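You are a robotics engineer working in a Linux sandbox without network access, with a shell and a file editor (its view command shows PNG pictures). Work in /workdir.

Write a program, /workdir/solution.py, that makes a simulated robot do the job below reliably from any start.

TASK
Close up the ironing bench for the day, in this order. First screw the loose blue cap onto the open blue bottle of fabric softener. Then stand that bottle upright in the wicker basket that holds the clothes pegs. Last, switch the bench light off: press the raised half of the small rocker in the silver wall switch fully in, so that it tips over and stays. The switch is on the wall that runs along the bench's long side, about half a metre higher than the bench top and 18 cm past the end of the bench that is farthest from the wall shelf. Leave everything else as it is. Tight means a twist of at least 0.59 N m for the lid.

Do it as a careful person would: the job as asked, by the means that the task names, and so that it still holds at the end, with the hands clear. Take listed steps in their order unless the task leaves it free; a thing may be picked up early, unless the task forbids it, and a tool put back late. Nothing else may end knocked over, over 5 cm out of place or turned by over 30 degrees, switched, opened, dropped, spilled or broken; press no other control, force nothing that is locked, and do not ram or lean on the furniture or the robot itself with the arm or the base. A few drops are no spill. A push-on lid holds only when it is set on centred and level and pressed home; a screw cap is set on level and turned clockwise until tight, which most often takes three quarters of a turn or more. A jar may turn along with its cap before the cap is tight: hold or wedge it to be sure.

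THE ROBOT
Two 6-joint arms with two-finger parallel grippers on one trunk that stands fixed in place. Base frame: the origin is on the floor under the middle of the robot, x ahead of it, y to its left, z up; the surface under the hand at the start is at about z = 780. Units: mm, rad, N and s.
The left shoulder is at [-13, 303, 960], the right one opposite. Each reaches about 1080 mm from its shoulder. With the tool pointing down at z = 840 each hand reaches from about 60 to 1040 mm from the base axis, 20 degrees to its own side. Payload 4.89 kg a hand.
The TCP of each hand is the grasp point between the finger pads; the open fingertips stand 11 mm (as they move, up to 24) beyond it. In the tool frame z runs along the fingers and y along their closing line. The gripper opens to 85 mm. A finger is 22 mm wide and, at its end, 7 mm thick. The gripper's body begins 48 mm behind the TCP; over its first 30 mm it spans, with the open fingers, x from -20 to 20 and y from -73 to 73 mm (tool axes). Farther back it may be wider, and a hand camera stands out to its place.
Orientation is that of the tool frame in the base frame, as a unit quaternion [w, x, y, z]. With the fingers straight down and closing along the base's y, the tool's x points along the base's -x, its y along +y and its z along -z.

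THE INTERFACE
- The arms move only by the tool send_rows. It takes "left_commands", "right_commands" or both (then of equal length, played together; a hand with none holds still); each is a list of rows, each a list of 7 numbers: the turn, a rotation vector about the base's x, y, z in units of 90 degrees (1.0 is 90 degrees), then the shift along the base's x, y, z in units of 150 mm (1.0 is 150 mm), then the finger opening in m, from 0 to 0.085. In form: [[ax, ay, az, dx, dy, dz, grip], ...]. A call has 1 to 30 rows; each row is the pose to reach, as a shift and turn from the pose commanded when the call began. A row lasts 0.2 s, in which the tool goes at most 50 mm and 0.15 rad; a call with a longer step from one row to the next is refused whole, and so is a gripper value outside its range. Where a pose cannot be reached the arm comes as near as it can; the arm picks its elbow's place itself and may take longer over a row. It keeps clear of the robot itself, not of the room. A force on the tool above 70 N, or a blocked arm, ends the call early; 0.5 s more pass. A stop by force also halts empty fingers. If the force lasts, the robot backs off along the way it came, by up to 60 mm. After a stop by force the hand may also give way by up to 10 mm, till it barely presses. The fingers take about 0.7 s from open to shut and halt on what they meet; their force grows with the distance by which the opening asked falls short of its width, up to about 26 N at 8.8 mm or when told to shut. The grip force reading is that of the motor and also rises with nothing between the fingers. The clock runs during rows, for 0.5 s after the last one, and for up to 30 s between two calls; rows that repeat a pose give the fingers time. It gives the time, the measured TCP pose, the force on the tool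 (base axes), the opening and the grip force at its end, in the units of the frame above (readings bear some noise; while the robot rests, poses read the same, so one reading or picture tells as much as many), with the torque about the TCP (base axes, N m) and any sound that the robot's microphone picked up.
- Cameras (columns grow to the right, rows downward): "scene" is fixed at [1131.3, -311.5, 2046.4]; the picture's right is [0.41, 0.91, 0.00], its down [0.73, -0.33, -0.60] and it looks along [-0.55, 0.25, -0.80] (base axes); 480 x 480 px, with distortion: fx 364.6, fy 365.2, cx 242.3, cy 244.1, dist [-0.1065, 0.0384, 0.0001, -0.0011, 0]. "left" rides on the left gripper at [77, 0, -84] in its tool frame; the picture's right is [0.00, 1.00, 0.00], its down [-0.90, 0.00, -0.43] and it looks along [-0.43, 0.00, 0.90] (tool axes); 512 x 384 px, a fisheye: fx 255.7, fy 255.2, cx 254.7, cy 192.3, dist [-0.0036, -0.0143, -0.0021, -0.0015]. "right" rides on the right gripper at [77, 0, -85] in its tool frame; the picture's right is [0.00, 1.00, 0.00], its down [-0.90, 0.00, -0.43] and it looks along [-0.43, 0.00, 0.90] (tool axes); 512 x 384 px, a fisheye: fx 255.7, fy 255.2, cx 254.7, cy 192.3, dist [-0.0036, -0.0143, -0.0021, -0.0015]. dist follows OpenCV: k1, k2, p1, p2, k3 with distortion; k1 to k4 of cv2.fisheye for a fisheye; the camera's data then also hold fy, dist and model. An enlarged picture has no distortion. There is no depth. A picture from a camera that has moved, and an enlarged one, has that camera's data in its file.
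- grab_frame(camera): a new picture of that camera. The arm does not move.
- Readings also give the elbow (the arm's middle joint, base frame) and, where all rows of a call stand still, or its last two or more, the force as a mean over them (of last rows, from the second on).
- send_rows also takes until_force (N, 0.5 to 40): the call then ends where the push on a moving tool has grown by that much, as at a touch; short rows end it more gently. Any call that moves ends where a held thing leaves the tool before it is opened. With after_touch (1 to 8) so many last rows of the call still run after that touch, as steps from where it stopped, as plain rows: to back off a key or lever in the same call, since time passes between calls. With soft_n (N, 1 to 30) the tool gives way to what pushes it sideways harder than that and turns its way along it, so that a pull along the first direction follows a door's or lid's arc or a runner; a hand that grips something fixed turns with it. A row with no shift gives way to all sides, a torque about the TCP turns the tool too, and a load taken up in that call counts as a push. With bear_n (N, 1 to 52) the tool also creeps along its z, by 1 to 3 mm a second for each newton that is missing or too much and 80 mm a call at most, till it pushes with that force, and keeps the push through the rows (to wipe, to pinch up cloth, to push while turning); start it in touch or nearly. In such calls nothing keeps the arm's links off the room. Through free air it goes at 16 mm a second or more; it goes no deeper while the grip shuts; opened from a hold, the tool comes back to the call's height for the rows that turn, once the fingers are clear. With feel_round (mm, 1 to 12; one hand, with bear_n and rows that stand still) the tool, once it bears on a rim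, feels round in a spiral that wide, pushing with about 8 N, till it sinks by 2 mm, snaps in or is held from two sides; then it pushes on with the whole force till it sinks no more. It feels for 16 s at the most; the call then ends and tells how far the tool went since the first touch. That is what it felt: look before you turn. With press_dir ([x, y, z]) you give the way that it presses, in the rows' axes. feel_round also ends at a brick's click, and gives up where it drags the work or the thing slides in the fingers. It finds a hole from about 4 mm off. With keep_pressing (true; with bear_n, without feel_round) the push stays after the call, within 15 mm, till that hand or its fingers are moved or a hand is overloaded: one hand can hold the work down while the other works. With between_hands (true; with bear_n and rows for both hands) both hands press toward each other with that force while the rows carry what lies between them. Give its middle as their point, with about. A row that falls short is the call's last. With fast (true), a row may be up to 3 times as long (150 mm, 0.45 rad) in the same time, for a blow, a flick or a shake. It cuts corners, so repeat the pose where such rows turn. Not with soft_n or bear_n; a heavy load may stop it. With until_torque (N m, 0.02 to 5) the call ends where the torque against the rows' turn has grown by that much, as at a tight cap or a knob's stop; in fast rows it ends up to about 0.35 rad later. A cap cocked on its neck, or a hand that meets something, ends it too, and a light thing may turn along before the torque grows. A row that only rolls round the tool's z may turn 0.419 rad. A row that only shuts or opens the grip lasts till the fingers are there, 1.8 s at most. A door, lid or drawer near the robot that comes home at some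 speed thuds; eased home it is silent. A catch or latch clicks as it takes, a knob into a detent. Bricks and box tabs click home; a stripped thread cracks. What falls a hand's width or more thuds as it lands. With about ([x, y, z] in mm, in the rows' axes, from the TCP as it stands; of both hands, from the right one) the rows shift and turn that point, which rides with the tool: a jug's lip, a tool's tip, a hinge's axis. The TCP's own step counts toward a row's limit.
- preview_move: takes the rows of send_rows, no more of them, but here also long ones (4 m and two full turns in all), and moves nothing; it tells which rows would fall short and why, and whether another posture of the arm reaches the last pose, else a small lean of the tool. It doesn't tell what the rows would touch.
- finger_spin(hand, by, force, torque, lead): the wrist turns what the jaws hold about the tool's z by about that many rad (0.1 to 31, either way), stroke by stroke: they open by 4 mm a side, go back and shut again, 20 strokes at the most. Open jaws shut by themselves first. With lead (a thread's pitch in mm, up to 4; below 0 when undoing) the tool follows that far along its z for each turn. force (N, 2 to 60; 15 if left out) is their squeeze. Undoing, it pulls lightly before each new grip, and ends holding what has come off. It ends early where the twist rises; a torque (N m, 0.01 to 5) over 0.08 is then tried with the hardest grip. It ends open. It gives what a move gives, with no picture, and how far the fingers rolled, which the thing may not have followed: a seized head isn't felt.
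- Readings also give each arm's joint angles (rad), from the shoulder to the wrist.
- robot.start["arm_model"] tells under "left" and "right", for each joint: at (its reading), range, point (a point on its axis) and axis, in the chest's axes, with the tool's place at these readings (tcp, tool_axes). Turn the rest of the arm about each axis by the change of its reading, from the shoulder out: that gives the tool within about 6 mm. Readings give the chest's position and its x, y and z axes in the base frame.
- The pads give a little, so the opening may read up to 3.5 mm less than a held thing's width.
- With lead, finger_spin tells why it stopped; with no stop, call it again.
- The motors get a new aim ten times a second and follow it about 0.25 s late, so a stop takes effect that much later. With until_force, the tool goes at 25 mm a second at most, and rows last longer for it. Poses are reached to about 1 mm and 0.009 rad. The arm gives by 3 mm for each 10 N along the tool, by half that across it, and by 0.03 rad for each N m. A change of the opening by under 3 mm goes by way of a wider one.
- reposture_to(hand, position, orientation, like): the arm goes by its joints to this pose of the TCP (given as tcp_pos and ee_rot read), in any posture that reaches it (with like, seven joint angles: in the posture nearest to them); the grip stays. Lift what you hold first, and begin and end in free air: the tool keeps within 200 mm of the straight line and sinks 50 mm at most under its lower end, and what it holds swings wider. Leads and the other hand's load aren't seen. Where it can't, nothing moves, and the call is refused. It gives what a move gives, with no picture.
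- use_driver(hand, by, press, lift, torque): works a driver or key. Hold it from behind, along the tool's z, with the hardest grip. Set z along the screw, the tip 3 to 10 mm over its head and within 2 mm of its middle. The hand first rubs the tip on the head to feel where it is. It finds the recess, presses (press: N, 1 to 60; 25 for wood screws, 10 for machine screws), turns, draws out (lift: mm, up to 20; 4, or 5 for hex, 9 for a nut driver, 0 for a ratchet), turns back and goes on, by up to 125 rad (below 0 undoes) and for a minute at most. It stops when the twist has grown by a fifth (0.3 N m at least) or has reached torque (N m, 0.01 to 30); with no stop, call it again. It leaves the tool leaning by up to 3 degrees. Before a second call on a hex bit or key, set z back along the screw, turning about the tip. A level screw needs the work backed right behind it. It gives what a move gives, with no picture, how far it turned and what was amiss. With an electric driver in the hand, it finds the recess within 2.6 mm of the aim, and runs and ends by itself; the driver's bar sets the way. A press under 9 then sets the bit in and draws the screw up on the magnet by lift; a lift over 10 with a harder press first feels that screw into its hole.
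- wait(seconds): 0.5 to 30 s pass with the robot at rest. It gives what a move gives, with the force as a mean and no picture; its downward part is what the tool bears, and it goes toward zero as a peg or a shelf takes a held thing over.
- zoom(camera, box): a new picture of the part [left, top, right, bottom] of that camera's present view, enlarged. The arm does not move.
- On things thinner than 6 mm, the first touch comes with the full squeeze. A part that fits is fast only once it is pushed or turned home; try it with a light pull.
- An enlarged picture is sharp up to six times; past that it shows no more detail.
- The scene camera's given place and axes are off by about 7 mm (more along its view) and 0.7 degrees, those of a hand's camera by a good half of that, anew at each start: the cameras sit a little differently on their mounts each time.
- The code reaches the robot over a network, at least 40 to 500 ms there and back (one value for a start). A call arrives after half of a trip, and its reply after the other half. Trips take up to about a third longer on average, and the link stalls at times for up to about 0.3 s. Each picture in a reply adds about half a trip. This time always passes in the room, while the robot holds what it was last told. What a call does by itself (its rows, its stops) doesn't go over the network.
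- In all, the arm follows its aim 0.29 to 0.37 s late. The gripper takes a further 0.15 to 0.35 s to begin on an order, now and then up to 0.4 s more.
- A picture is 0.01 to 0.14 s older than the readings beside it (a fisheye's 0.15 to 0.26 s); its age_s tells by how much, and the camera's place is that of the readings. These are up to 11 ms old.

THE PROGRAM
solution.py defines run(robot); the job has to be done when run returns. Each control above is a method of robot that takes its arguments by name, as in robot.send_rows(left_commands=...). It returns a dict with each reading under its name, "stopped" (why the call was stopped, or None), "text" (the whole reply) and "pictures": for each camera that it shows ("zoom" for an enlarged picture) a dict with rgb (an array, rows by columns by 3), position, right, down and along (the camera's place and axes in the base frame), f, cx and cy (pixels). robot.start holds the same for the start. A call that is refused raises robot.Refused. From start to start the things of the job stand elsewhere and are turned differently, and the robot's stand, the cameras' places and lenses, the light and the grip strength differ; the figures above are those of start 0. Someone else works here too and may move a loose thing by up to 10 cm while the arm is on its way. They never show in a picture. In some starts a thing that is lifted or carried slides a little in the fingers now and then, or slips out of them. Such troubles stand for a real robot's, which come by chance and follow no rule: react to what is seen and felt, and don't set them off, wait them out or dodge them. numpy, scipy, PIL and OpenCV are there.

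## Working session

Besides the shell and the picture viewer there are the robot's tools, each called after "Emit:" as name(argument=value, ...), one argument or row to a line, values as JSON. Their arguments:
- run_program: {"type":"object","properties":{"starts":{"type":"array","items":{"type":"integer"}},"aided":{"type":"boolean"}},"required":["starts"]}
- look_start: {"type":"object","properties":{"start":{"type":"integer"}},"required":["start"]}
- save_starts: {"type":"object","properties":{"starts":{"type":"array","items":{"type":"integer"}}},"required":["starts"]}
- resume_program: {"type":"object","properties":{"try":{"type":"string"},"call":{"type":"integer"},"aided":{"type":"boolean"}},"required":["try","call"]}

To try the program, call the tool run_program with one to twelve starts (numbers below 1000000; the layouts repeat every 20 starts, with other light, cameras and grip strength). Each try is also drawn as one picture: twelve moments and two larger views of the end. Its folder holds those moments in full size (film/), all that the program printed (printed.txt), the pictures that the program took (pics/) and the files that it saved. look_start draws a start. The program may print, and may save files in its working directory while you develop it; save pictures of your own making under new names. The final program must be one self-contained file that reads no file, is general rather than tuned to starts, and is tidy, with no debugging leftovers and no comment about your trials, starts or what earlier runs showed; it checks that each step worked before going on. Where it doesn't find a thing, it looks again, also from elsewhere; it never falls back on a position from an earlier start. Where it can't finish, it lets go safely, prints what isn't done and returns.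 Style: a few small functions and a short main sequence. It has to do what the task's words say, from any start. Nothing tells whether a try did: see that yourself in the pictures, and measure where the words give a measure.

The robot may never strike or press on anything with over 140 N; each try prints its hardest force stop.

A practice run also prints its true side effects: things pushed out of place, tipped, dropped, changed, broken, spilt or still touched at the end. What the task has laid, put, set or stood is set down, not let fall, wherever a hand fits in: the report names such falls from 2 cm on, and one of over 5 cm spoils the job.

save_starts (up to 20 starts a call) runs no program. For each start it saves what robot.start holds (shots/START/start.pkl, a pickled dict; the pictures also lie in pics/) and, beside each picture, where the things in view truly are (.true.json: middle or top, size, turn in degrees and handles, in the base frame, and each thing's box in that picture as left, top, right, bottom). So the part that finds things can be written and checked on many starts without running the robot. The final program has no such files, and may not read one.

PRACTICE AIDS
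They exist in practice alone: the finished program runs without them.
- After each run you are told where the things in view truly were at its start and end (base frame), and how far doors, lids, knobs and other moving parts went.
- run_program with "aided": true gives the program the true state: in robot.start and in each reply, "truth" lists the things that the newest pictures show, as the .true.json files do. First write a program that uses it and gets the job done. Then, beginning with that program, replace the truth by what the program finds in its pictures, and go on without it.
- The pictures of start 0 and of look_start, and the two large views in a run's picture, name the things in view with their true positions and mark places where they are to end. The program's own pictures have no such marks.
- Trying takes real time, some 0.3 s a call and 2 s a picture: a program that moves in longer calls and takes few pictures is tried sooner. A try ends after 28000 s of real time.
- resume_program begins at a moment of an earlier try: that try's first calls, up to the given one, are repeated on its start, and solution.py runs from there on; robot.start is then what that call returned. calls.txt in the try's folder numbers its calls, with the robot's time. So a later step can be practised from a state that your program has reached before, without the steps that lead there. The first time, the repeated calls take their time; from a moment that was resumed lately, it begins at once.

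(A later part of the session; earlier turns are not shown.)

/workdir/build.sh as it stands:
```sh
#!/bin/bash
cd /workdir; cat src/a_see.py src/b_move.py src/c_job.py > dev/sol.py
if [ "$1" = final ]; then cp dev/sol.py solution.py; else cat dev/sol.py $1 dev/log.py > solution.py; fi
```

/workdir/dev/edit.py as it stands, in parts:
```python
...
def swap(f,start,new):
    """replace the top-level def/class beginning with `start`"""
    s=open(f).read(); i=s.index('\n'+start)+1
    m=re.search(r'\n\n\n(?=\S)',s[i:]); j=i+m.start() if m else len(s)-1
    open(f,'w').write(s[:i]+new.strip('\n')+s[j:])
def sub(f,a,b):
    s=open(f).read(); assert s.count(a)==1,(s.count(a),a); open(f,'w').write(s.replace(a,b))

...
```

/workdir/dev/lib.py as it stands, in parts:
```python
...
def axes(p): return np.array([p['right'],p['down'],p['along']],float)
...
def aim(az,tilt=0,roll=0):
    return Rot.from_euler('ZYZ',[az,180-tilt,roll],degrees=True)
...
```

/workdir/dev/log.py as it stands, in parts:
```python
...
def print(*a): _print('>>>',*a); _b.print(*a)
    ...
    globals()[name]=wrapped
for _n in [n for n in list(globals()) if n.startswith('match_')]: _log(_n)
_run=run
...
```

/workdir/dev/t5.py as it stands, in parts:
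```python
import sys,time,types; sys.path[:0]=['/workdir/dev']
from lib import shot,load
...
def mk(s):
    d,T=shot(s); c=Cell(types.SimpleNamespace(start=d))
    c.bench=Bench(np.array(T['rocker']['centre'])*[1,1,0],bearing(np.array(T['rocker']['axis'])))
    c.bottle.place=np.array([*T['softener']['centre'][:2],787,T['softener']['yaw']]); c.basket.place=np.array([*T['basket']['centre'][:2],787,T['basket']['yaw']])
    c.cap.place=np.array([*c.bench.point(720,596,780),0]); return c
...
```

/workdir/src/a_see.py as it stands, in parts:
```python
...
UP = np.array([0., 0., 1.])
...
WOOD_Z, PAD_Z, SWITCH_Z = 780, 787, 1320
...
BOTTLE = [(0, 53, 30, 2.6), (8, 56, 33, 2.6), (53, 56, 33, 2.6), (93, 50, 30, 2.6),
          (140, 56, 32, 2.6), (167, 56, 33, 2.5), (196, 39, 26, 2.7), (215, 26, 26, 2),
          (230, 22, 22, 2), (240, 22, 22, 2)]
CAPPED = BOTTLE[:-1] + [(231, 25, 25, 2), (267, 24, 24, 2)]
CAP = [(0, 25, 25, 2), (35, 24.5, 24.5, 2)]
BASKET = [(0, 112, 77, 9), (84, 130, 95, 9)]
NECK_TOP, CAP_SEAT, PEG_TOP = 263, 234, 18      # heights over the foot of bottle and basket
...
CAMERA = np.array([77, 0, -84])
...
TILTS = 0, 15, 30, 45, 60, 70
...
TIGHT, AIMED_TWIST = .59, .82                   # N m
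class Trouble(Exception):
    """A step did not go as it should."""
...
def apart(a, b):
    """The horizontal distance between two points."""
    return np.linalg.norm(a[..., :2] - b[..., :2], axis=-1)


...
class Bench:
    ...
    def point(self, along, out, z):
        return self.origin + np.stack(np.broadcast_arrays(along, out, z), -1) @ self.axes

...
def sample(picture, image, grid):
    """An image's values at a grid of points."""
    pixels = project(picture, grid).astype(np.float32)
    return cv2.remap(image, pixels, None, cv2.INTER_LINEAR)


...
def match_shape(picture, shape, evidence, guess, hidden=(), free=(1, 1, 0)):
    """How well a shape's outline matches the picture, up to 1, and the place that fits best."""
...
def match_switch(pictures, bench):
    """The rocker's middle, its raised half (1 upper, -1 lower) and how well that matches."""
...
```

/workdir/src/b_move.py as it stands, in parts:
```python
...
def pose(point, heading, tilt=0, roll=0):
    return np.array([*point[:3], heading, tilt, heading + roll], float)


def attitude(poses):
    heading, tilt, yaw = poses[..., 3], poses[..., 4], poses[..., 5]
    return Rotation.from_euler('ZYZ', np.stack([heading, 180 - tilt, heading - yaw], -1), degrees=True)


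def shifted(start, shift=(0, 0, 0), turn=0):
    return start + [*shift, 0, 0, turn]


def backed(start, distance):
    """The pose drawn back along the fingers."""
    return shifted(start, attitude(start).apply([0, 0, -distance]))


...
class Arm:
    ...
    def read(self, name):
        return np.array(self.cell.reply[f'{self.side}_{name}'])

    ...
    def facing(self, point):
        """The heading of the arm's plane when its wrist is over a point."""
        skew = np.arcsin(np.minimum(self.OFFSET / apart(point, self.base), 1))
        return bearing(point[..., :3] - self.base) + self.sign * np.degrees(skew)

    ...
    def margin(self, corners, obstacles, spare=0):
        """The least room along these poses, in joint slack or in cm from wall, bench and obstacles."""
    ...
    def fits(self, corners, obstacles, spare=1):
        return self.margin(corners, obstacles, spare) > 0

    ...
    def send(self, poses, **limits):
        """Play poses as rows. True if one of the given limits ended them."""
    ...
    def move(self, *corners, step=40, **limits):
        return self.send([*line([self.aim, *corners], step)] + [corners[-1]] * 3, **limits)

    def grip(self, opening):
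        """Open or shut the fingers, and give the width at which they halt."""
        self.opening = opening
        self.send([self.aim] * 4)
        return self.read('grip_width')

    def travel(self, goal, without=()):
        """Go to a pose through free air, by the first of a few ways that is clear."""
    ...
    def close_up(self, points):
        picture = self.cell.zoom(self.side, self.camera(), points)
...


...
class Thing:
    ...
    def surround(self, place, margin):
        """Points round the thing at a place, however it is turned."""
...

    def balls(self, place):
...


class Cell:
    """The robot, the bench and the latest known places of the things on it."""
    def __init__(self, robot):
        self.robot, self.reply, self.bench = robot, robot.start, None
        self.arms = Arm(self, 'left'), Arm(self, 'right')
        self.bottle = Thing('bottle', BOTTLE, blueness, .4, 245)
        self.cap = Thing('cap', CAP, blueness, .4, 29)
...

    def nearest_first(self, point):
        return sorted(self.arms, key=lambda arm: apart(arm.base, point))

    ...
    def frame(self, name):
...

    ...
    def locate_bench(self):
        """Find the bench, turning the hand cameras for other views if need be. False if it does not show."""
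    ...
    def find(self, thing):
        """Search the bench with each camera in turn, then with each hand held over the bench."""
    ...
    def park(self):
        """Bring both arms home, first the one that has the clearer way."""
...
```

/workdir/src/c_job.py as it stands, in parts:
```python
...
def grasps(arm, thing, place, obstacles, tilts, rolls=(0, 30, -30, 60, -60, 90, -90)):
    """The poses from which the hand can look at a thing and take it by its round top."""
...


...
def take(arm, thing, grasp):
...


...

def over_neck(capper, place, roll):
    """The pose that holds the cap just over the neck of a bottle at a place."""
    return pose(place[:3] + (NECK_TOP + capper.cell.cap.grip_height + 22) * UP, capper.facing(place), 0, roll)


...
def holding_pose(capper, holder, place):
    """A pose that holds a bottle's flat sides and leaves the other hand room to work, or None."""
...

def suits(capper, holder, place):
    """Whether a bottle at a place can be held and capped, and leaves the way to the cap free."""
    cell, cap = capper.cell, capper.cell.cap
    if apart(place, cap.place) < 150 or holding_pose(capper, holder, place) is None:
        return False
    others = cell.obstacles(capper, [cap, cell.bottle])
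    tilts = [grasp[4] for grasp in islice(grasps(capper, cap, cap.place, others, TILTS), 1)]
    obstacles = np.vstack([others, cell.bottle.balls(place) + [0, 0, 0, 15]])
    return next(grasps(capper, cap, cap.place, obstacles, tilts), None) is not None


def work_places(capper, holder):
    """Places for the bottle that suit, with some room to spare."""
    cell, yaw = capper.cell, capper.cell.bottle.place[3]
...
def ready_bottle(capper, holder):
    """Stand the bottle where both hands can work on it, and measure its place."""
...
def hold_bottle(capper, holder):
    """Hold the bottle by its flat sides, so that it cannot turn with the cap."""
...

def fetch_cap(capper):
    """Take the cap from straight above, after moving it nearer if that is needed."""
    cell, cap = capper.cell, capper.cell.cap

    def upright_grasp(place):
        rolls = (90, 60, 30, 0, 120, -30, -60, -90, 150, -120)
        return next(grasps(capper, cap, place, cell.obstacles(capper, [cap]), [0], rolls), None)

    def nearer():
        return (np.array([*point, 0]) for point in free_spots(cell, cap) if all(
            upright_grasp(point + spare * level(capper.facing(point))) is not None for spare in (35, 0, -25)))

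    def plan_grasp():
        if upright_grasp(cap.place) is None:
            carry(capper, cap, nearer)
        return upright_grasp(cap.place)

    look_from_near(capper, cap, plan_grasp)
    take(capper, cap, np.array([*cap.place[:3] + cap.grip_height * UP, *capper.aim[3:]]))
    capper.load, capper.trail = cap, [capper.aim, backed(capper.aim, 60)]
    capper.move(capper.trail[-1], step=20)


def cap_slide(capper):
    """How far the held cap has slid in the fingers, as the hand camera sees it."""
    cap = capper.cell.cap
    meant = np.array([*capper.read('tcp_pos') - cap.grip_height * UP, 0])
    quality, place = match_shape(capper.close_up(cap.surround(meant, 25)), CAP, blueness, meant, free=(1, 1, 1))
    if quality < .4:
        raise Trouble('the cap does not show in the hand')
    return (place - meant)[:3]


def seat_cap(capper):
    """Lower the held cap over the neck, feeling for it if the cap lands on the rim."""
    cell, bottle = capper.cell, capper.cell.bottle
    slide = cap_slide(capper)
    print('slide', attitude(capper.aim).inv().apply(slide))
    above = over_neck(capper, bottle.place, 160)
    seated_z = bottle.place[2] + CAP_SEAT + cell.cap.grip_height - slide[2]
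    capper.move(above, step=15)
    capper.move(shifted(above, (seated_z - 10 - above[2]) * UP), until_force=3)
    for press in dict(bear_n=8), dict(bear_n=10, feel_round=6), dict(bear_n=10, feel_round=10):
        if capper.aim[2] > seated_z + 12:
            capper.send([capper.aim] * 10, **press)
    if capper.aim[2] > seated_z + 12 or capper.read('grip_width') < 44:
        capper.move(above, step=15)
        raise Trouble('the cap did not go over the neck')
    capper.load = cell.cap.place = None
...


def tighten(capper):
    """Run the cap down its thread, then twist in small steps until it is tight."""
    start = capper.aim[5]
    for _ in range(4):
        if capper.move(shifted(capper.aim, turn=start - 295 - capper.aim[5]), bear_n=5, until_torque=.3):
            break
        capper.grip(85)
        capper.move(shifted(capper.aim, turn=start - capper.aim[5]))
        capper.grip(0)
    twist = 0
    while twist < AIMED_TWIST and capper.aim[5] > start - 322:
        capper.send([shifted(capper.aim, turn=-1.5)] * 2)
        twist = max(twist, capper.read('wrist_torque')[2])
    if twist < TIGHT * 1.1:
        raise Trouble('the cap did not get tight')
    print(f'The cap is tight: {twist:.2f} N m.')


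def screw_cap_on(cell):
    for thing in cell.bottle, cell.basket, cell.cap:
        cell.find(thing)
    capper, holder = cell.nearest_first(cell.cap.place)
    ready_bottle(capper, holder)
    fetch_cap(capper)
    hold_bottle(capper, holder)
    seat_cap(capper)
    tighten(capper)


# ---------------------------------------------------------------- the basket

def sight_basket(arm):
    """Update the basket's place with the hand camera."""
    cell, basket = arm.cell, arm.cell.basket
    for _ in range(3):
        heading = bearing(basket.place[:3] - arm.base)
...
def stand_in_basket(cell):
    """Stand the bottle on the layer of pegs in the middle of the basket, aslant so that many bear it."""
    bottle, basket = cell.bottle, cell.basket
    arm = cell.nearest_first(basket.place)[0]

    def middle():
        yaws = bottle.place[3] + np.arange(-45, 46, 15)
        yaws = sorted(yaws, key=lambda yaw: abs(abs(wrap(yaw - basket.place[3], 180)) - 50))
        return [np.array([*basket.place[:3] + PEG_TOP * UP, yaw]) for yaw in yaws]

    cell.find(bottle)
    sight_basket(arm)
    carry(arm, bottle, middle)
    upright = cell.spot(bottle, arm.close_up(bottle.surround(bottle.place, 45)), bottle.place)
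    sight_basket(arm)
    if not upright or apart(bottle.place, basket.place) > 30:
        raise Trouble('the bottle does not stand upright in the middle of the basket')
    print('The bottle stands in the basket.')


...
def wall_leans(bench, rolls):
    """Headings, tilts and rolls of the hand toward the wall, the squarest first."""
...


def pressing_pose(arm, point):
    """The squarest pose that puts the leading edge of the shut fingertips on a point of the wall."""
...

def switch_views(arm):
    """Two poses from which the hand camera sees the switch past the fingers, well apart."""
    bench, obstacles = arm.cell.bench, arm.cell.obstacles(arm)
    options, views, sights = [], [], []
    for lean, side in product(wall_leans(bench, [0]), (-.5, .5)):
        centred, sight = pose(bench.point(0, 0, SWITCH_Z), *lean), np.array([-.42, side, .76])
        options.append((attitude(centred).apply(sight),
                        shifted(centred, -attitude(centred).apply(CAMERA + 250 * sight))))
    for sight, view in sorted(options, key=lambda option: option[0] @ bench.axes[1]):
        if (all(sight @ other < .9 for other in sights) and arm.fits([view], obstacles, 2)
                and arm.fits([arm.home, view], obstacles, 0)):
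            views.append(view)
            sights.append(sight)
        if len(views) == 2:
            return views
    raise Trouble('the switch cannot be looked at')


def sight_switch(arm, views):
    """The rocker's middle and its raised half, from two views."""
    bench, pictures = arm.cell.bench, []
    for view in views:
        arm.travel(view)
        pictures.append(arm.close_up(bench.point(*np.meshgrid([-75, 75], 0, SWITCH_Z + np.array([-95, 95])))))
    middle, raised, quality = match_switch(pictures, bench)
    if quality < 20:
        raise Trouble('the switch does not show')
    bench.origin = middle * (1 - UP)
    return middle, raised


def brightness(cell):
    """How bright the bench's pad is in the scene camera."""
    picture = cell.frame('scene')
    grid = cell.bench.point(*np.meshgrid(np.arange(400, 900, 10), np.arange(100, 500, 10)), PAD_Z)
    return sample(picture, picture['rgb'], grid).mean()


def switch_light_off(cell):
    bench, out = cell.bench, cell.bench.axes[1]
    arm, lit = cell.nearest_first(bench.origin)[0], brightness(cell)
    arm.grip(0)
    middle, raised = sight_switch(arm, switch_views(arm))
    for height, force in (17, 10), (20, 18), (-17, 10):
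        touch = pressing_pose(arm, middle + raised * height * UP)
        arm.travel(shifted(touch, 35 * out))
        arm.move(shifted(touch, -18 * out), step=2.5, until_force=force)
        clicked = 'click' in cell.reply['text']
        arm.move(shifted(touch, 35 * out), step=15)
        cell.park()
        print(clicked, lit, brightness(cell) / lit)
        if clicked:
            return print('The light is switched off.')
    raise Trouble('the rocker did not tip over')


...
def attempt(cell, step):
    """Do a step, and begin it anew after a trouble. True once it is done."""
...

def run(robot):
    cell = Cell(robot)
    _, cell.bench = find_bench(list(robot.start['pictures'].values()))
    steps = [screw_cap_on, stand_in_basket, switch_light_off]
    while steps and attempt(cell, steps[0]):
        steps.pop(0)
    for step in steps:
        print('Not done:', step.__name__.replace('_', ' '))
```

```bash
cd /workdir; cat > /tmp/ed.py <<'E'
import sys; sys.path.insert(0,'/workdir/dev')
from edit import *
A,B,C='src/a_see.py','src/b_move.py','src/c_job.py'
sub(B,"""        self.basket = Thing('basket', BASKET, wickerness, .28)
""","""        self.basket = Thing('basket', BASKET, wickerness, .28)
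        self.capping_arms, self.lit_brightness, self.rocker_clicked = None, None, False
""")
swap(C,'def over_neck','''
def over_neck(capper, place, roll, height=NECK_TOP + 22):
    """The pose that holds the cap at a height over the foot of a bottle at a place."""
    return pose(place[:3] + (height + capper.cell.cap.grip_height) * UP, capper.facing(place), 0, roll)
''')
swap(C,'def suits','''
def suits(capper, holder, place):
    """Whether a bottle at a place can be held and capped, and leaves the way to the loose cap free."""
    cell, cap = capper.cell, capper.cell.cap
    if cap.place is None:
        return holding_pose(capper, holder, place) is not None
    if apart(place, cap.place) < 150 or holding_pose(capper, holder, place) is None:
        return False
    others = cell.obstacles(capper, [cap, cell.bottle])
    tilts = [grasp[4] for grasp in islice(grasps(capper, cap, cap.place, others, TILTS), 1)]
    obstacles = np.vstack([others, cell.bottle.balls(place) + [0, 0, 0, 15]])
    return next(grasps(capper, cap, cap.place, obstacles, tilts), None) is not None
''')
swap(C,'def cap_slide','''
@@
''')
s=open(C).read().replace("@@\n\n\n",""); open(C,'w').write(s)
sub(C,"def fetch_cap(capper):\n    \"\"\"Take the cap from straight above, after moving it nearer if that is needed.\"\"\"",'''def cap_in_hand(capper):
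    """Where the hand camera sees the held cap, from the TCP in tool axes."""
    cap, tcp = capper.cell.cap, capper.read('tcp_pos')
    meant = np.array([*tcp - cap.grip_height * UP, 0])
    quality, place = match_shape(capper.close_up(cap.surround(meant, 25)), CAP, blueness, meant, free=(1, 1, 1))
    if quality < cap.least_match:
        raise Trouble('the cap does not show in the hand')
    return attitude(capper.aim).inv().apply(place[:3] - tcp)


def fetch_cap(capper):
    """Take the cap from straight above, after moving it nearer if need be. Gives its place in the hand."""''')
sub(C,"""    capper.load, capper.trail = cap, [capper.aim, backed(capper.aim, 60)]
    capper.move(capper.trail[-1], step=20)
""","""    as_taken = cap_in_hand(capper)
    capper.load, capper.trail = cap, [capper.aim, backed(capper.aim, 60)]
    capper.move(capper.trail[-1], step=20)
    return as_taken
""")
swap(C,'def seat_cap','''
def seat_cap(capper, as_taken):
    """Lower the held cap over the neck, feeling for it if the cap lands on the rim."""
    cell, bottle = capper.cell, capper.cell.bottle
    above, seated = over_neck(capper, bottle.place, 160), over_neck(capper, bottle.place, 160, CAP_SEAT)
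    slide = attitude(above).apply(cap_in_hand(capper) - as_taken)
    if np.linalg.norm(slide) > 3:
        above, seated = shifted(above, -slide), shifted(seated, -slide)
    capper.move(above, step=15)
    capper.move(shifted(seated, -10 * UP), until_force=3)
    for press in dict(bear_n=8), dict(bear_n=10, feel_round=6), dict(bear_n=10, feel_round=10):
        if capper.aim[2] > seated[2] + 12:
            capper.send([capper.aim] * 10, **press)
    if capper.aim[2] > seated[2] + 12 or capper.read('grip_width') < 44:
        capper.move(above, step=15)
        raise Trouble('the cap did not go over the neck')
    capper.load = cell.cap.place = None
    bottle.shape, bottle.grip_height = CAPPED, 238
''')
swap(C,'def tighten','''
def tighten(capper):
    """Run the cap down its thread, gripping anew as needed, then twist in small steps until it is tight."""
    bottle = capper.cell.bottle
    wound_back = over_neck(capper, bottle.place, 160, CAP_SEAT)
    for stroke in range(4):
        if stroke or abs(capper.aim[2] - wound_back[2]) > 8:
            capper.grip(85)
            take(capper, bottle, wound_back)
        if capper.move(np.array([*capper.aim[:5], wound_back[5] - 295]), bear_n=5, until_torque=.3):
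            twist = 0
            while twist < AIMED_TWIST and capper.aim[5] > wound_back[5] - 322:
                capper.send([shifted(capper.aim, turn=-1.5)] * 2)
                twist = max(twist, capper.read('wrist_torque')[2])
            if twist > TIGHT * 1.15:
                return print(f'The cap is tight: {twist:.2f} N m.')
    raise Trouble('the cap did not get tight')
''')
swap(C,'def screw_cap_on','''
def screw_cap_on(cell):
    """Screw the cap onto the bottle."""
    loose = cell.bottle.shape is BOTTLE
    cell.find(cell.bottle)
    cell.find(cell.basket)
    if loose:
        cell.find(cell.cap)
        cell.capping_arms = cell.nearest_first(cell.cap.place)
    capper, holder = cell.capping_arms
    ready_bottle(capper, holder)
    as_taken = fetch_cap(capper) if loose else None
    hold_bottle(capper, holder)
    if loose:
        seat_cap(capper, as_taken)
    tighten(capper)
''')
swap(C,'def switch_views','''
def switch_views(arm):
    """Poses from which the hand camera sees the switch past the fingers, well apart, the squarest first."""
    bench, obstacles = arm.cell.bench, arm.cell.obstacles(arm)
    options, sights = [], []
    for lean, side in product(wall_leans(bench, [0]), (-.5, .5)):
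        centred, sight = pose(bench.point(0, 0, SWITCH_Z), *lean), np.array([-.42, side, .76])
        options.append((attitude(centred).apply(sight),
                        shifted(centred, -attitude(centred).apply(CAMERA + 250 * sight))))
    for sight, view in sorted(options, key=lambda option: option[0] @ bench.axes[1]):
        if (all(sight @ other < .9 for other in sights) and arm.fits([view], obstacles, 2)
                and arm.fits([arm.home, view], obstacles, 0)):
            sights.append(sight)
            yield view
''')
swap(C,'def sight_switch','''
def sight_switch(arm):
    """The rocker's middle and its raised half, from two views or as many more as it takes."""
    bench, pictures = arm.cell.bench, []
    around = bench.point(*np.meshgrid([-75, 75], 0, SWITCH_Z + np.array([-95, 95])))
    for view in switch_views(arm):
        arm.travel(view)
        pictures.append(arm.close_up(around))
        if len(pictures) > 1:
            middle, raised, quality = match_switch(pictures, bench)
            if quality > 20:
                bench.origin = middle * (1 - UP)
                return middle, raised
    raise Trouble('the switch does not show')
''')
swap(C,'def brightness','''
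def light_is_off(cell):
    """Whether the bench's pad has grown darker since the first such look, or the rocker has clicked."""
    picture = cell.frame('scene')
    grid = cell.bench.point(*np.meshgrid(np.arange(400, 900, 10), np.arange(100, 500, 10)), PAD_Z)
    brightness = sample(picture, picture['rgb'], grid).mean()
    cell.lit_brightness = cell.lit_brightness or brightness
    return brightness < .75 * cell.lit_brightness or cell.rocker_clicked


def press(arm, point, force):
    """Press a point of the wall with the shut fingertips, up to a force, and draw back."""
    cell, out = arm.cell, arm.cell.bench.axes[1]
    touch = pressing_pose(arm, point)
    arm.travel(shifted(touch, 35 * out))
    arm.move(shifted(touch, -18 * out), step=2.5, until_force=force)
    cell.rocker_clicked = 'click' in cell.reply['text']
    arm.move(shifted(touch, 35 * out), step=15)
''')
swap(C,'def switch_light_off','''
def switch_light_off(cell):
    """Switch the bench light off."""
    if not light_is_off(cell):
        arm = cell.nearest_first(cell.bench.origin)[0]
        arm.grip(0)
        middle, raised = sight_switch(arm)
        for height, force in (17, 10), (20, 18), (-17, 10):
            press(arm, middle + raised * height * UP, force)
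            cell.park()
            if light_is_off(cell):
                break
        else:
            raise Trouble('the rocker did not tip over')
    print('The light is off.')
''')
sub(C,'''    """Stand the bottle on the layer of pegs in the middle of the basket, aslant so that many bear it."""
''','''    """Stand the bottle upright in the basket."""
''')
sub(C,'''    def middle():
''','''    def middle():
        """Places on the layer of pegs; first those that lie across the basket, where many pegs bear the foot."""
''')
sub(C,"for press in dict(bear_n=8)","for feel in dict(bear_n=8)")
sub(C,"* 10, **press)","* 10, **feel)")
swap(C,'def run','''
def run(robot):
    cell = Cell(robot)
    steps = [screw_cap_on, stand_in_basket, switch_light_off]
    if cell.locate_bench():
        while steps and attempt(cell, steps[0]):
            steps.pop(0)
    for step in steps:
        print('Not done:', step.__name__.replace('_', ' '))
''')
s=open('dev/log.py').read()
if 'cap_in_hand' not in s:
    s=s.replace("if n.startswith('match_')]","if n.startswith(('match_','cap_in_hand'))]"); open('dev/log.py','w').write(s)
E
python3 /tmp/ed.py; ./build.sh; sed -i 's/find_bench/match_bench/' dev/t1.py
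cat > dev/t6.py <<'E'
from t5 import *
for s in range(40):
    c=mk(s); a=c.arms[0]; a.opening=0; b=c.bench; t=time.time()
    m=[round(x.margin([x.aim],c.obstacles(x)),1) for x in c.arms]
    for x in c.arms: x.aim=x.home
    m+=[round(x.margin([x.aim],c.obstacles(x)),1) for x in c.arms]
    v=list(islice(switch_views(a),2)); p=pressing_pose(a,b.point(0,0,1360)); p0=shifted(p,35*b.axes[1]); ob=c.obstacles(a)
    print(s,*m,len(v),p,'%.1f'%(time.time()-t),[int(a.fits(w,ob,0)) for w in ([a.home,v[0]],v,[v[1],p0],[p0,v[0]],[v[1],a.home])])
E
cd dev; python3 t6.py
```

```text
0 0.8 5.9 3.7 8.1 2 [ 614.  360. 1358.   35.   70.   35.] 0.1 [1, 1, 1, 1, 1]
1 1.4 6.2 4.4 7.4 2 [ 614.  360. 1358.   35.   70.   35.] 0.1 [1, 1, 1, 1, 1]
2 -0.4 5.9 2.5 8.0 2 [ 614.  360. 1358.   35.   70.   35.] 0.1 [1, 1, 1, 1, 1]
3 1.6 5.7 4.6 8.4 2 [ 614.  360. 1358.   35.   70.   35.] 0.1 [1, 1, 1, 1, 1]
4 0.3 5.7 3.2 8.4 2 [ 614.  360. 1358.   35.   70.   35.] 0.0 [1, 1, 1, 1, 1]
5 2.0 6.2 5.0 7.4 2 [ 614.  360. 1358.   35.   70.   35.] 0.0 [1, 1, 1, 1, 1]
6 1.2 5.4 4.2 8.6 2 [ 648.  325. 1358.   30.   70.   30.] 0.1 [1, 1, 0, 1, 1]
7 3.8 8.8 3.8 8.8 2 [ 139.  690. 1367.  125.   50.  125.] 0.2 [1, 1, 1, 1, 1]
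8 0.9 6.1 3.8 7.7 2 [ 648.  325. 1358.   30.   70.   30.] 0.1 [1, 1, 0, 1, 1]
9 0.5 6.0 3.4 8.0 2 [ 648.  325. 1358.   30.   70.   30.] 0.1 [1, 1, 0, 1, 1]
10 3.5 8.8 3.5 8.8 2 [ 185.  640. 1369.  115.   45.  115.] 0.2 [1, 1, 0, 1, 1]
11 1.7 4.6 4.7 6.1 2 [ 648.  326. 1358.   30.   70.   30.] 0.1 [1, 1, 0, 1, 1]
12 4.7 8.8 4.7 8.8 2 [ 185.  640. 1369.  115.   45.  115.] 0.2 [1, 1, 0, 1, 1]
13 1.3 6.4 4.3 7.1 2 [ 614.  360. 1358.   35.   70.   35.] 0.1 [1, 1, 1, 1, 1]
14 0.5 6.1 3.5 7.5 2 [ 614.  360. 1358.   35.   70.   35.] 0.1 [1, 1, 1, 1, 1]
15 -0.0 5.3 2.9 8.1 2 [ 614.  360. 1358.   35.   70.   35.] 0.1 [1, 1, 1, 1, 1]
16 0.2 2.4 3.2 5.5 2 [ 614.  360. 1358.   35.   70.   35.] 0.1 [1, 1, 1, 1, 1]
17 1.1 6.4 4.1 6.8 2 [ 648.  325. 1358.   30.   70.   30.] 0.1 [1, 1, 0, 1, 1]
18 1.4 6.3 4.3 7.2 2 [ 614.  360. 1358.   35.   70.   35.] 0.1 [1, 1, 1, 1, 1]
19 3.1 8.8 3.1 8.8 2 [ 185.  640. 1369.  115.   45.  115.] 0.2 [1, 1, 0, 1, 1]
20 -0.3 6.3 2.6 7.3 2 [ 614.  360. 1358.   35.   70.   35.] 0.1 [1, 1, 1, 1, 1]
21 2.4 6.4 5.4 6.4 2 [ 614.  360. 1358.   35.   70.   35.] 0.1 [1, 1, 1, 1, 1]
22 -0.4 6.5 2.5 6.8 2 [ 614.  360. 1358.   35.   70.   35.] 0.1 [1, 1, 1, 1, 1]
23 0.5 6.0 3.4 7.8 2 [ 614.  360. 1358.   35.   70.   35.] 0.1 [1, 1, 1, 1, 1]
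24 2.2 6.4 5.2 7.0 2 [ 614.  360. 1358.   35.   70.   35.] 0.1 [1, 1, 1, 1, 1]
25 1.3 5.8 4.3 8.3 2 [ 614.  360. 1358.   35.   70.   35.] 0.1 [1, 1, 1, 1, 1]
26 2.3 4.9 5.4 8.1 2 [ 648.  325. 1358.   30.   70.   30.] 0.1 [1, 1, 0, 1, 1]
27 3.6 8.8 3.6 8.8 2 [ 139.  690. 1367.  125.   50.  125.] 0.2 [1, 1, 1, 1, 1]
28 1.1 5.5 4.1 8.6 2 [ 648.  325. 1358.   30.   70.   30.] 0.1 [1, 1, 0, 1, 1]
29 2.4 5.6 5.4 8.7 2 [ 648.  325. 1358.   30.   70.   30.] 0.1 [1, 1, 0, 1, 1]
30 2.9 8.8 2.9 8.8 2 [ 185.  640. 1369.  115.   45.  115.] 0.2 [1, 1, 0, 1, 1]
31 0.5 5.8 3.4 8.2 2 [ 648.  325. 1358.   30.   70.   30.] 0.1 [1, 1, 0, 1, 1]
32 5.4 8.8 5.4 8.8 2 [ 185.  640. 1369.  115.   45.  115.] 0.2 [1, 1, 0, 1, 1]
33 2.8 5.2 5.8 8.3 2 [ 614.  360. 1358.   35.   70.   35.] 0.1 [1, 1, 1, 1, 1]
34 0.2 5.7 3.1 8.4 2 [ 614.  360. 1358.   35.   70.   35.] 0.1 [1, 1, 1, 1, 1]
35 1.8 3.0 4.8 6.3 2 [ 614.  360. 1358.   35.   70.   35.] 0.1 [1, 1, 1, 1, 1]
36 0.2 5.4 3.3 8.6 2 [ 614.  360. 1358.   35.   70.   35.] 0.1 [1, 1, 1, 1, 1]
37 0.7 5.9 3.6 8.1 2 [ 648.  325. 1358.   30.   70.   30.] 0.1 [1, 1, 0, 1, 1]
38 2.2 6.1 5.2 7.6 2 [ 614.  360. 1358.   35.   70.   35.] 0.1 [1, 1, 1, 1, 1]
39 4.0 8.8 4.0 8.8 2 [ 185.  640. 1369.  115.   45.  115.] 0.2 [1, 1, 0, 1, 1]
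```

Emit:
run_program(
  starts=[24,25,26,27,28,29,30,31,32,33,34,35],
  aided=true,
)

```text
start 24: the program ran to its end; ended at 221 s after 120 calls; force stops 0; side effects: none; picture: runs/017_start24/film.png
truly, at the start (base frame, mm): fabric softener middle [742.0, -357.0, 918.0], turned 54.0 degrees; wicker basket middle [950.0, -197.0, 832.0], turned 92.0 degrees; bench light switch rocker middle [633.0, 378.0, 1343.0], turned to 7.0 degrees (shut -7.0, open 7.0)
truly, at the end (base frame, mm): fabric softener middle [941.0, -201.0, 936.0], turned 137.0 degrees; wicker basket middle [950.0, -197.0, 832.0], turned 92.0 degrees; bench light switch rocker middle [633.0, 378.0, 1343.0], turned to -7.0 degrees (shut -7.0, open 7.0)
truly, parts that move: bench light switch rocker turns from -7 (shut) to 7 (open) degrees: 7 at the start, -7 to 7 on the way, -7 at the end
The cap is tight: 0.84 N m.
The bottle stands in the basket.
The light is off.

start 25: the program ran to its end; ended at 245 s after 125 calls; force stops 0; side effects: none; picture: runs/017_start25/film.png
truly, at the start (base frame, mm): fabric softener middle [840.0, -489.0, 918.0], turned -154.0 degrees; wicker basket middle [817.0, -133.0, 832.0], turned 128.0 degrees; bench light switch rocker middle [633.0, 378.0, 1343.0], turned to 7.0 degrees (shut -7.0, open 7.0)
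truly, at the end (base frame, mm): fabric softener middle [813.0, -137.0, 936.0], turned 168.0 degrees; wicker basket middle [817.0, -133.0, 832.0], turned 128.0 degrees; bench light switch rocker middle [633.0, 378.0, 1343.0], turned to -7.0 degrees (shut -7.0, open 7.0)
truly, parts that move: bench light switch rocker turns from -7 (shut) to 7 (open) degrees: 7 at the start, -7 to 7 on the way, -7 at the end
The cap is tight: 0.90 N m.
While clearing the hands: the left arm finds no clear way.
The bottle stands in the basket.
While clearing the hands: the left arm fell short.
The light is off.

start 26: the program ran to its end; ended at 219 s after 109 calls; force stops 0; side effects: none; picture: runs/017_start26/film.png
truly, at the start (base frame, mm): fabric softener middle [675.0, -289.0, 918.0], turned 96.0 degrees; wicker basket middle [925.0, -195.0, 832.0], turned 75.0 degrees; bench light switch rocker middle [668.0, 342.0, 1343.0], turned to 7.0 degrees (shut -7.0, open 7.0)
truly, at the end (base frame, mm): fabric softener middle [909.0, -197.0, 936.0], turned 104.0 degrees; wicker basket middle [925.0, -195.0, 832.0], turned 75.0 degrees; bench light switch rocker middle [668.0, 342.0, 1343.0], turned to -7.0 degrees (shut -7.0, open 7.0)
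truly, parts that move: bench light switch rocker turns from -7 (shut) to 7 (open) degrees: 7 at the start, -7 to 7 on the way, -7 at the end
The cap is tight: 0.83 N m.
The bottle stands in the basket.
The light is off.

start 27: the program ran to its end; ended at 197 s after 102 calls; force stops 0; side effects: none; picture: runs/017_start27/film.png
truly, at the start (base frame, mm): fabric softener middle [674.0, 299.0, 918.0], turned -177.0 degrees; wicker basket middle [638.0, 524.0, 832.0], turned 115.0 degrees; bench light switch rocker middle [130.0, 715.0, 1343.0], turned to 7.0 degrees (shut -7.0, open 7.0)
truly, at the end (base frame, mm): fabric softener middle [640.0, 526.0, 936.0], turned -116.0 degrees; wicker basket middle [638.0, 524.0, 832.0], turned 115.0 degrees; bench light switch rocker middle [130.0, 715.0, 1343.0], turned to -7.0 degrees (shut -7.0, open 7.0)
truly, parts that move: bench light switch rocker turns from -7 (shut) to 7 (open) degrees: 7 at the start, -7 to 7 on the way, -7 at the end
The cap is tight: 0.87 N m.
The bottle stands in the basket.
The light is off.

start 28: the program ran to its end; ended at 183 s after 111 calls; force stops 0; side effects: none; picture: runs/017_start28/film.png
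truly, at the start (base frame, mm): fabric softener middle [748.0, -400.0, 918.0], turned 112.0 degrees; wicker basket middle [1040.0, -274.0, 832.0], turned 51.0 degrees; bench light switch rocker middle [668.0, 342.0, 1343.0], turned to 7.0 degrees (shut -7.0, open 7.0)
truly, at the end (base frame, mm): fabric softener middle [1037.0, -277.0, 936.0], turned 103.0 degrees; wicker basket middle [1040.0, -274.0, 832.0], turned 51.0 degrees; bench light switch rocker middle [668.0, 342.0, 1343.0], turned to -7.0 degrees (shut -7.0, open 7.0)
truly, parts that move: bench light switch rocker turns from -7 (shut) to 7 (open) degrees: 7 at the start, -7 to 7 on the way, -7 at the end
The cap is tight: 0.84 N m.
The bottle stands in the basket.
The light is off.

start 29: the program ran to its end; ended at 195 s after 105 calls; force stops 0; side effects: none; picture: runs/017_start29/film.png
truly, at the start (base frame, mm): fabric softener middle [713.0, -341.0, 918.0], turned 6.0 degrees; wicker basket middle [919.0, -102.0, 832.0], turned 145.0 degrees; bench light switch rocker middle [668.0, 342.0, 1343.0], turned to 7.0 degrees (shut -7.0, open 7.0)
truly, at the end (base frame, mm): fabric softener middle [909.0, -104.0, 936.0], turned 6.0 degrees; wicker basket middle [919.0, -102.0, 832.0], turned 145.0 degrees; bench light switch rocker middle [668.0, 342.0, 1343.0], turned to -7.0 degrees (shut -7.0, open 7.0)
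truly, parts that move: bench light switch rocker turns from -7 (shut) to 7 (open) degrees: 7 at the start, -7 to 7 on the way, -7 at the end
The cap is tight: 0.83 N m.
The bottle stands in the basket.
The light is off.

start 30: the program ran to its end; ended at 235 s after 132 calls; force stops 0; side effects: none; picture: runs/017_start30/film.png
truly, at the start (base frame, mm): fabric softener middle [919.0, 189.0, 918.0], turned -95.0 degrees; wicker basket middle [839.0, 415.0, 832.0], turned -165.0 degrees; bench light switch rocker middle [180.0, 665.0, 1343.0], turned to 7.0 degrees (shut -7.0, open 7.0)
truly, at the end (base frame, mm): fabric softener middle [841.0, 413.0, 936.0], turned -114.0 degrees; wicker basket middle [839.0, 415.0, 832.0], turned -165.0 degrees; bench light switch rocker middle [180.0, 665.0, 1343.0], turned to -7.0 degrees (shut -7.0, open 7.0)
truly, parts that move: bench light switch rocker turns from -7 (shut) to 7 (open) degrees: 7 at the start, -7 to 7 on the way, -7 at the end
The cap is tight: 0.83 N m.
The bottle stands in the basket.
The light is off.

start 31: the program ran to its end; ended at 233 s after 117 calls; force stops 0; side effects: none; picture: runs/017_start31/film.png
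truly, at the start (base frame, mm): fabric softener middle [812.0, -415.0, 918.0], turned -42.0 degrees; wicker basket middle [1025.0, -234.0, 832.0], turned 96.0 degrees; bench light switch rocker middle [668.0, 342.0, 1343.0], turned to 7.0 degrees (shut -7.0, open 7.0)
truly, at the end (base frame, mm): fabric softener middle [1018.0, -235.0, 936.0], turned -49.0 degrees; wicker basket middle [1025.0, -234.0, 832.0], turned 96.0 degrees; bench light switch rocker middle [668.0, 342.0, 1343.0], turned to -7.0 degrees (shut -7.0, open 7.0)
truly, parts that move: bench light switch rocker turns from -7 (shut) to 7 (open) degrees: 7 at the start, -7 to 7 on the way, -7 at the end
The cap is tight: 0.87 N m.
The bottle stands in the basket.
The light is off.

start 32: the program ran to its end; ended at 273 s after 123 calls; force stops 0; side effects: none; picture: runs/017_start32/film.png
truly, at the start (base frame, mm): fabric softener middle [926.0, 197.0, 918.0], turned -46.0 degrees; wicker basket middle [804.0, 459.0, 832.0], turned 180.0 degrees; bench light switch rocker middle [180.0, 665.0, 1343.0], turned to 7.0 degrees (shut -7.0, open 7.0)
truly, at the end (base frame, mm): fabric softener middle [802.0, 455.0, 936.0], turned 45.0 degrees; wicker basket middle [808.0, 483.0, 832.0], turned -178.0 degrees; bench light switch rocker middle [180.0, 665.0, 1343.0], turned to -7.0 degrees (shut -7.0, open 7.0)
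truly, parts that move: bench light switch rocker turns from -7 (shut) to 7 (open) degrees: 7 at the start, -7 to 7 on the way, -7 at the end
The cap is tight: 0.85 N m.
The bottle stands in the basket.
The light is off.

start 33: the program ran to its end; ended at 206 s after 93 calls; force stops 0; side effects: none; picture: runs/017_start33/film.png
truly, at the start (base frame, mm): fabric softener middle [680.0, -260.0, 918.0], turned 143.0 degrees; wicker basket middle [999.0, -274.0, 832.0], turned -135.0 degrees; bench light switch rocker middle [633.0, 378.0, 1343.0], turned to 7.0 degrees (shut -7.0, open 7.0)
truly, at the end (base frame, mm): fabric softener middle [993.0, -275.0, 936.0], turned 172.0 degrees; wicker basket middle [999.0, -274.0, 832.0], turned -135.0 degrees; bench light switch rocker middle [633.0, 378.0, 1343.0], turned to -7.0 degrees (shut -7.0, open 7.0)
truly, parts that move: bench light switch rocker turns from -7 (shut) to 7 (open) degrees: 7 at the start, -7 to 7 on the way, -7 at the end
The cap is tight: 0.86 N m.
The bottle stands in the basket.
The light is off.

start 34: the program ran to its end; ended at 101 s after 65 calls; force stops 0; side effects: none; picture: runs/017_start34/film.png
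truly, at the start (base frame, mm): fabric softener middle [662.0, -334.0, 918.0], turned 5.0 degrees; wicker basket middle [833.0, -202.0, 832.0], turned -29.0 degrees; bench light switch rocker middle [633.0, 378.0, 1343.0], turned to 7.0 degrees (shut -7.0, open 7.0)
truly, at the end (base frame, mm): fabric softener middle [662.0, -334.0, 918.0], turned 5.0 degrees; wicker basket middle [833.0, -202.0, 832.0], turned -29.0 degrees; bench light switch rocker middle [633.0, 378.0, 1343.0], turned to 7.0 degrees (shut -7.0, open 7.0); lid middle [662.0, -334.0, 1036.0], turned -131.0 degrees
truly, parts that move: bench light switch rocker turns from -7 (shut) to 7 (open) degrees: 7 at the start, 7 to 7 on the way, 7 at the end
The cap is tight: 0.87 N m.
While clearing the hands: the left arm finds no clear way.
Trouble: the right arm finds no clear way.
While clearing the hands: the left arm finds no clear way.
Trouble: the right arm finds no clear way.
While clearing the hands: the left arm finds no clear way.
Trouble: the right arm finds no clear way.
While clearing the hands: the left arm finds no clear way.
Trouble: the right arm finds no clear way.
While clearing the hands: the left arm finds no clear way.
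Trouble: the right arm finds no clear way.
While clearing the hands: the left arm finds no clear way.
Trouble: the right arm finds no clear way.
While clearing the hands: the left arm finds no clear way.
Not done: stand in basket
Not done: switch light off

start 35: the program ran to its end; ended at 194 s after 104 calls; force stops 0; side effects: none; picture: runs/017_start35/film.png
truly, at the start (base frame, mm): fabric softener middle [838.0, -483.0, 918.0], turned -125.0 degrees; wicker basket middle [900.0, -199.0, 832.0], turned -128.0 degrees; bench light switch rocker middle [633.0, 378.0, 1343.0], turned to 7.0 degrees (shut -7.0, open 7.0)
truly, at the end (base frame, mm): fabric softener middle [909.0, -198.0, 936.0], turned -91.0 degrees; wicker basket middle [900.0, -199.0, 832.0], turned -128.0 degrees; bench light switch rocker middle [633.0, 378.0, 1343.0], turned to -7.0 degrees (shut -7.0, open 7.0)
truly, parts that move: bench light switch rocker turns from -7 (shut) to 7 (open) degrees: 7 at the start, -7 to 7 on the way, -7 at the end
The cap is tight: 0.87 N m.
The bottle stands in the basket.
The light is off.
```

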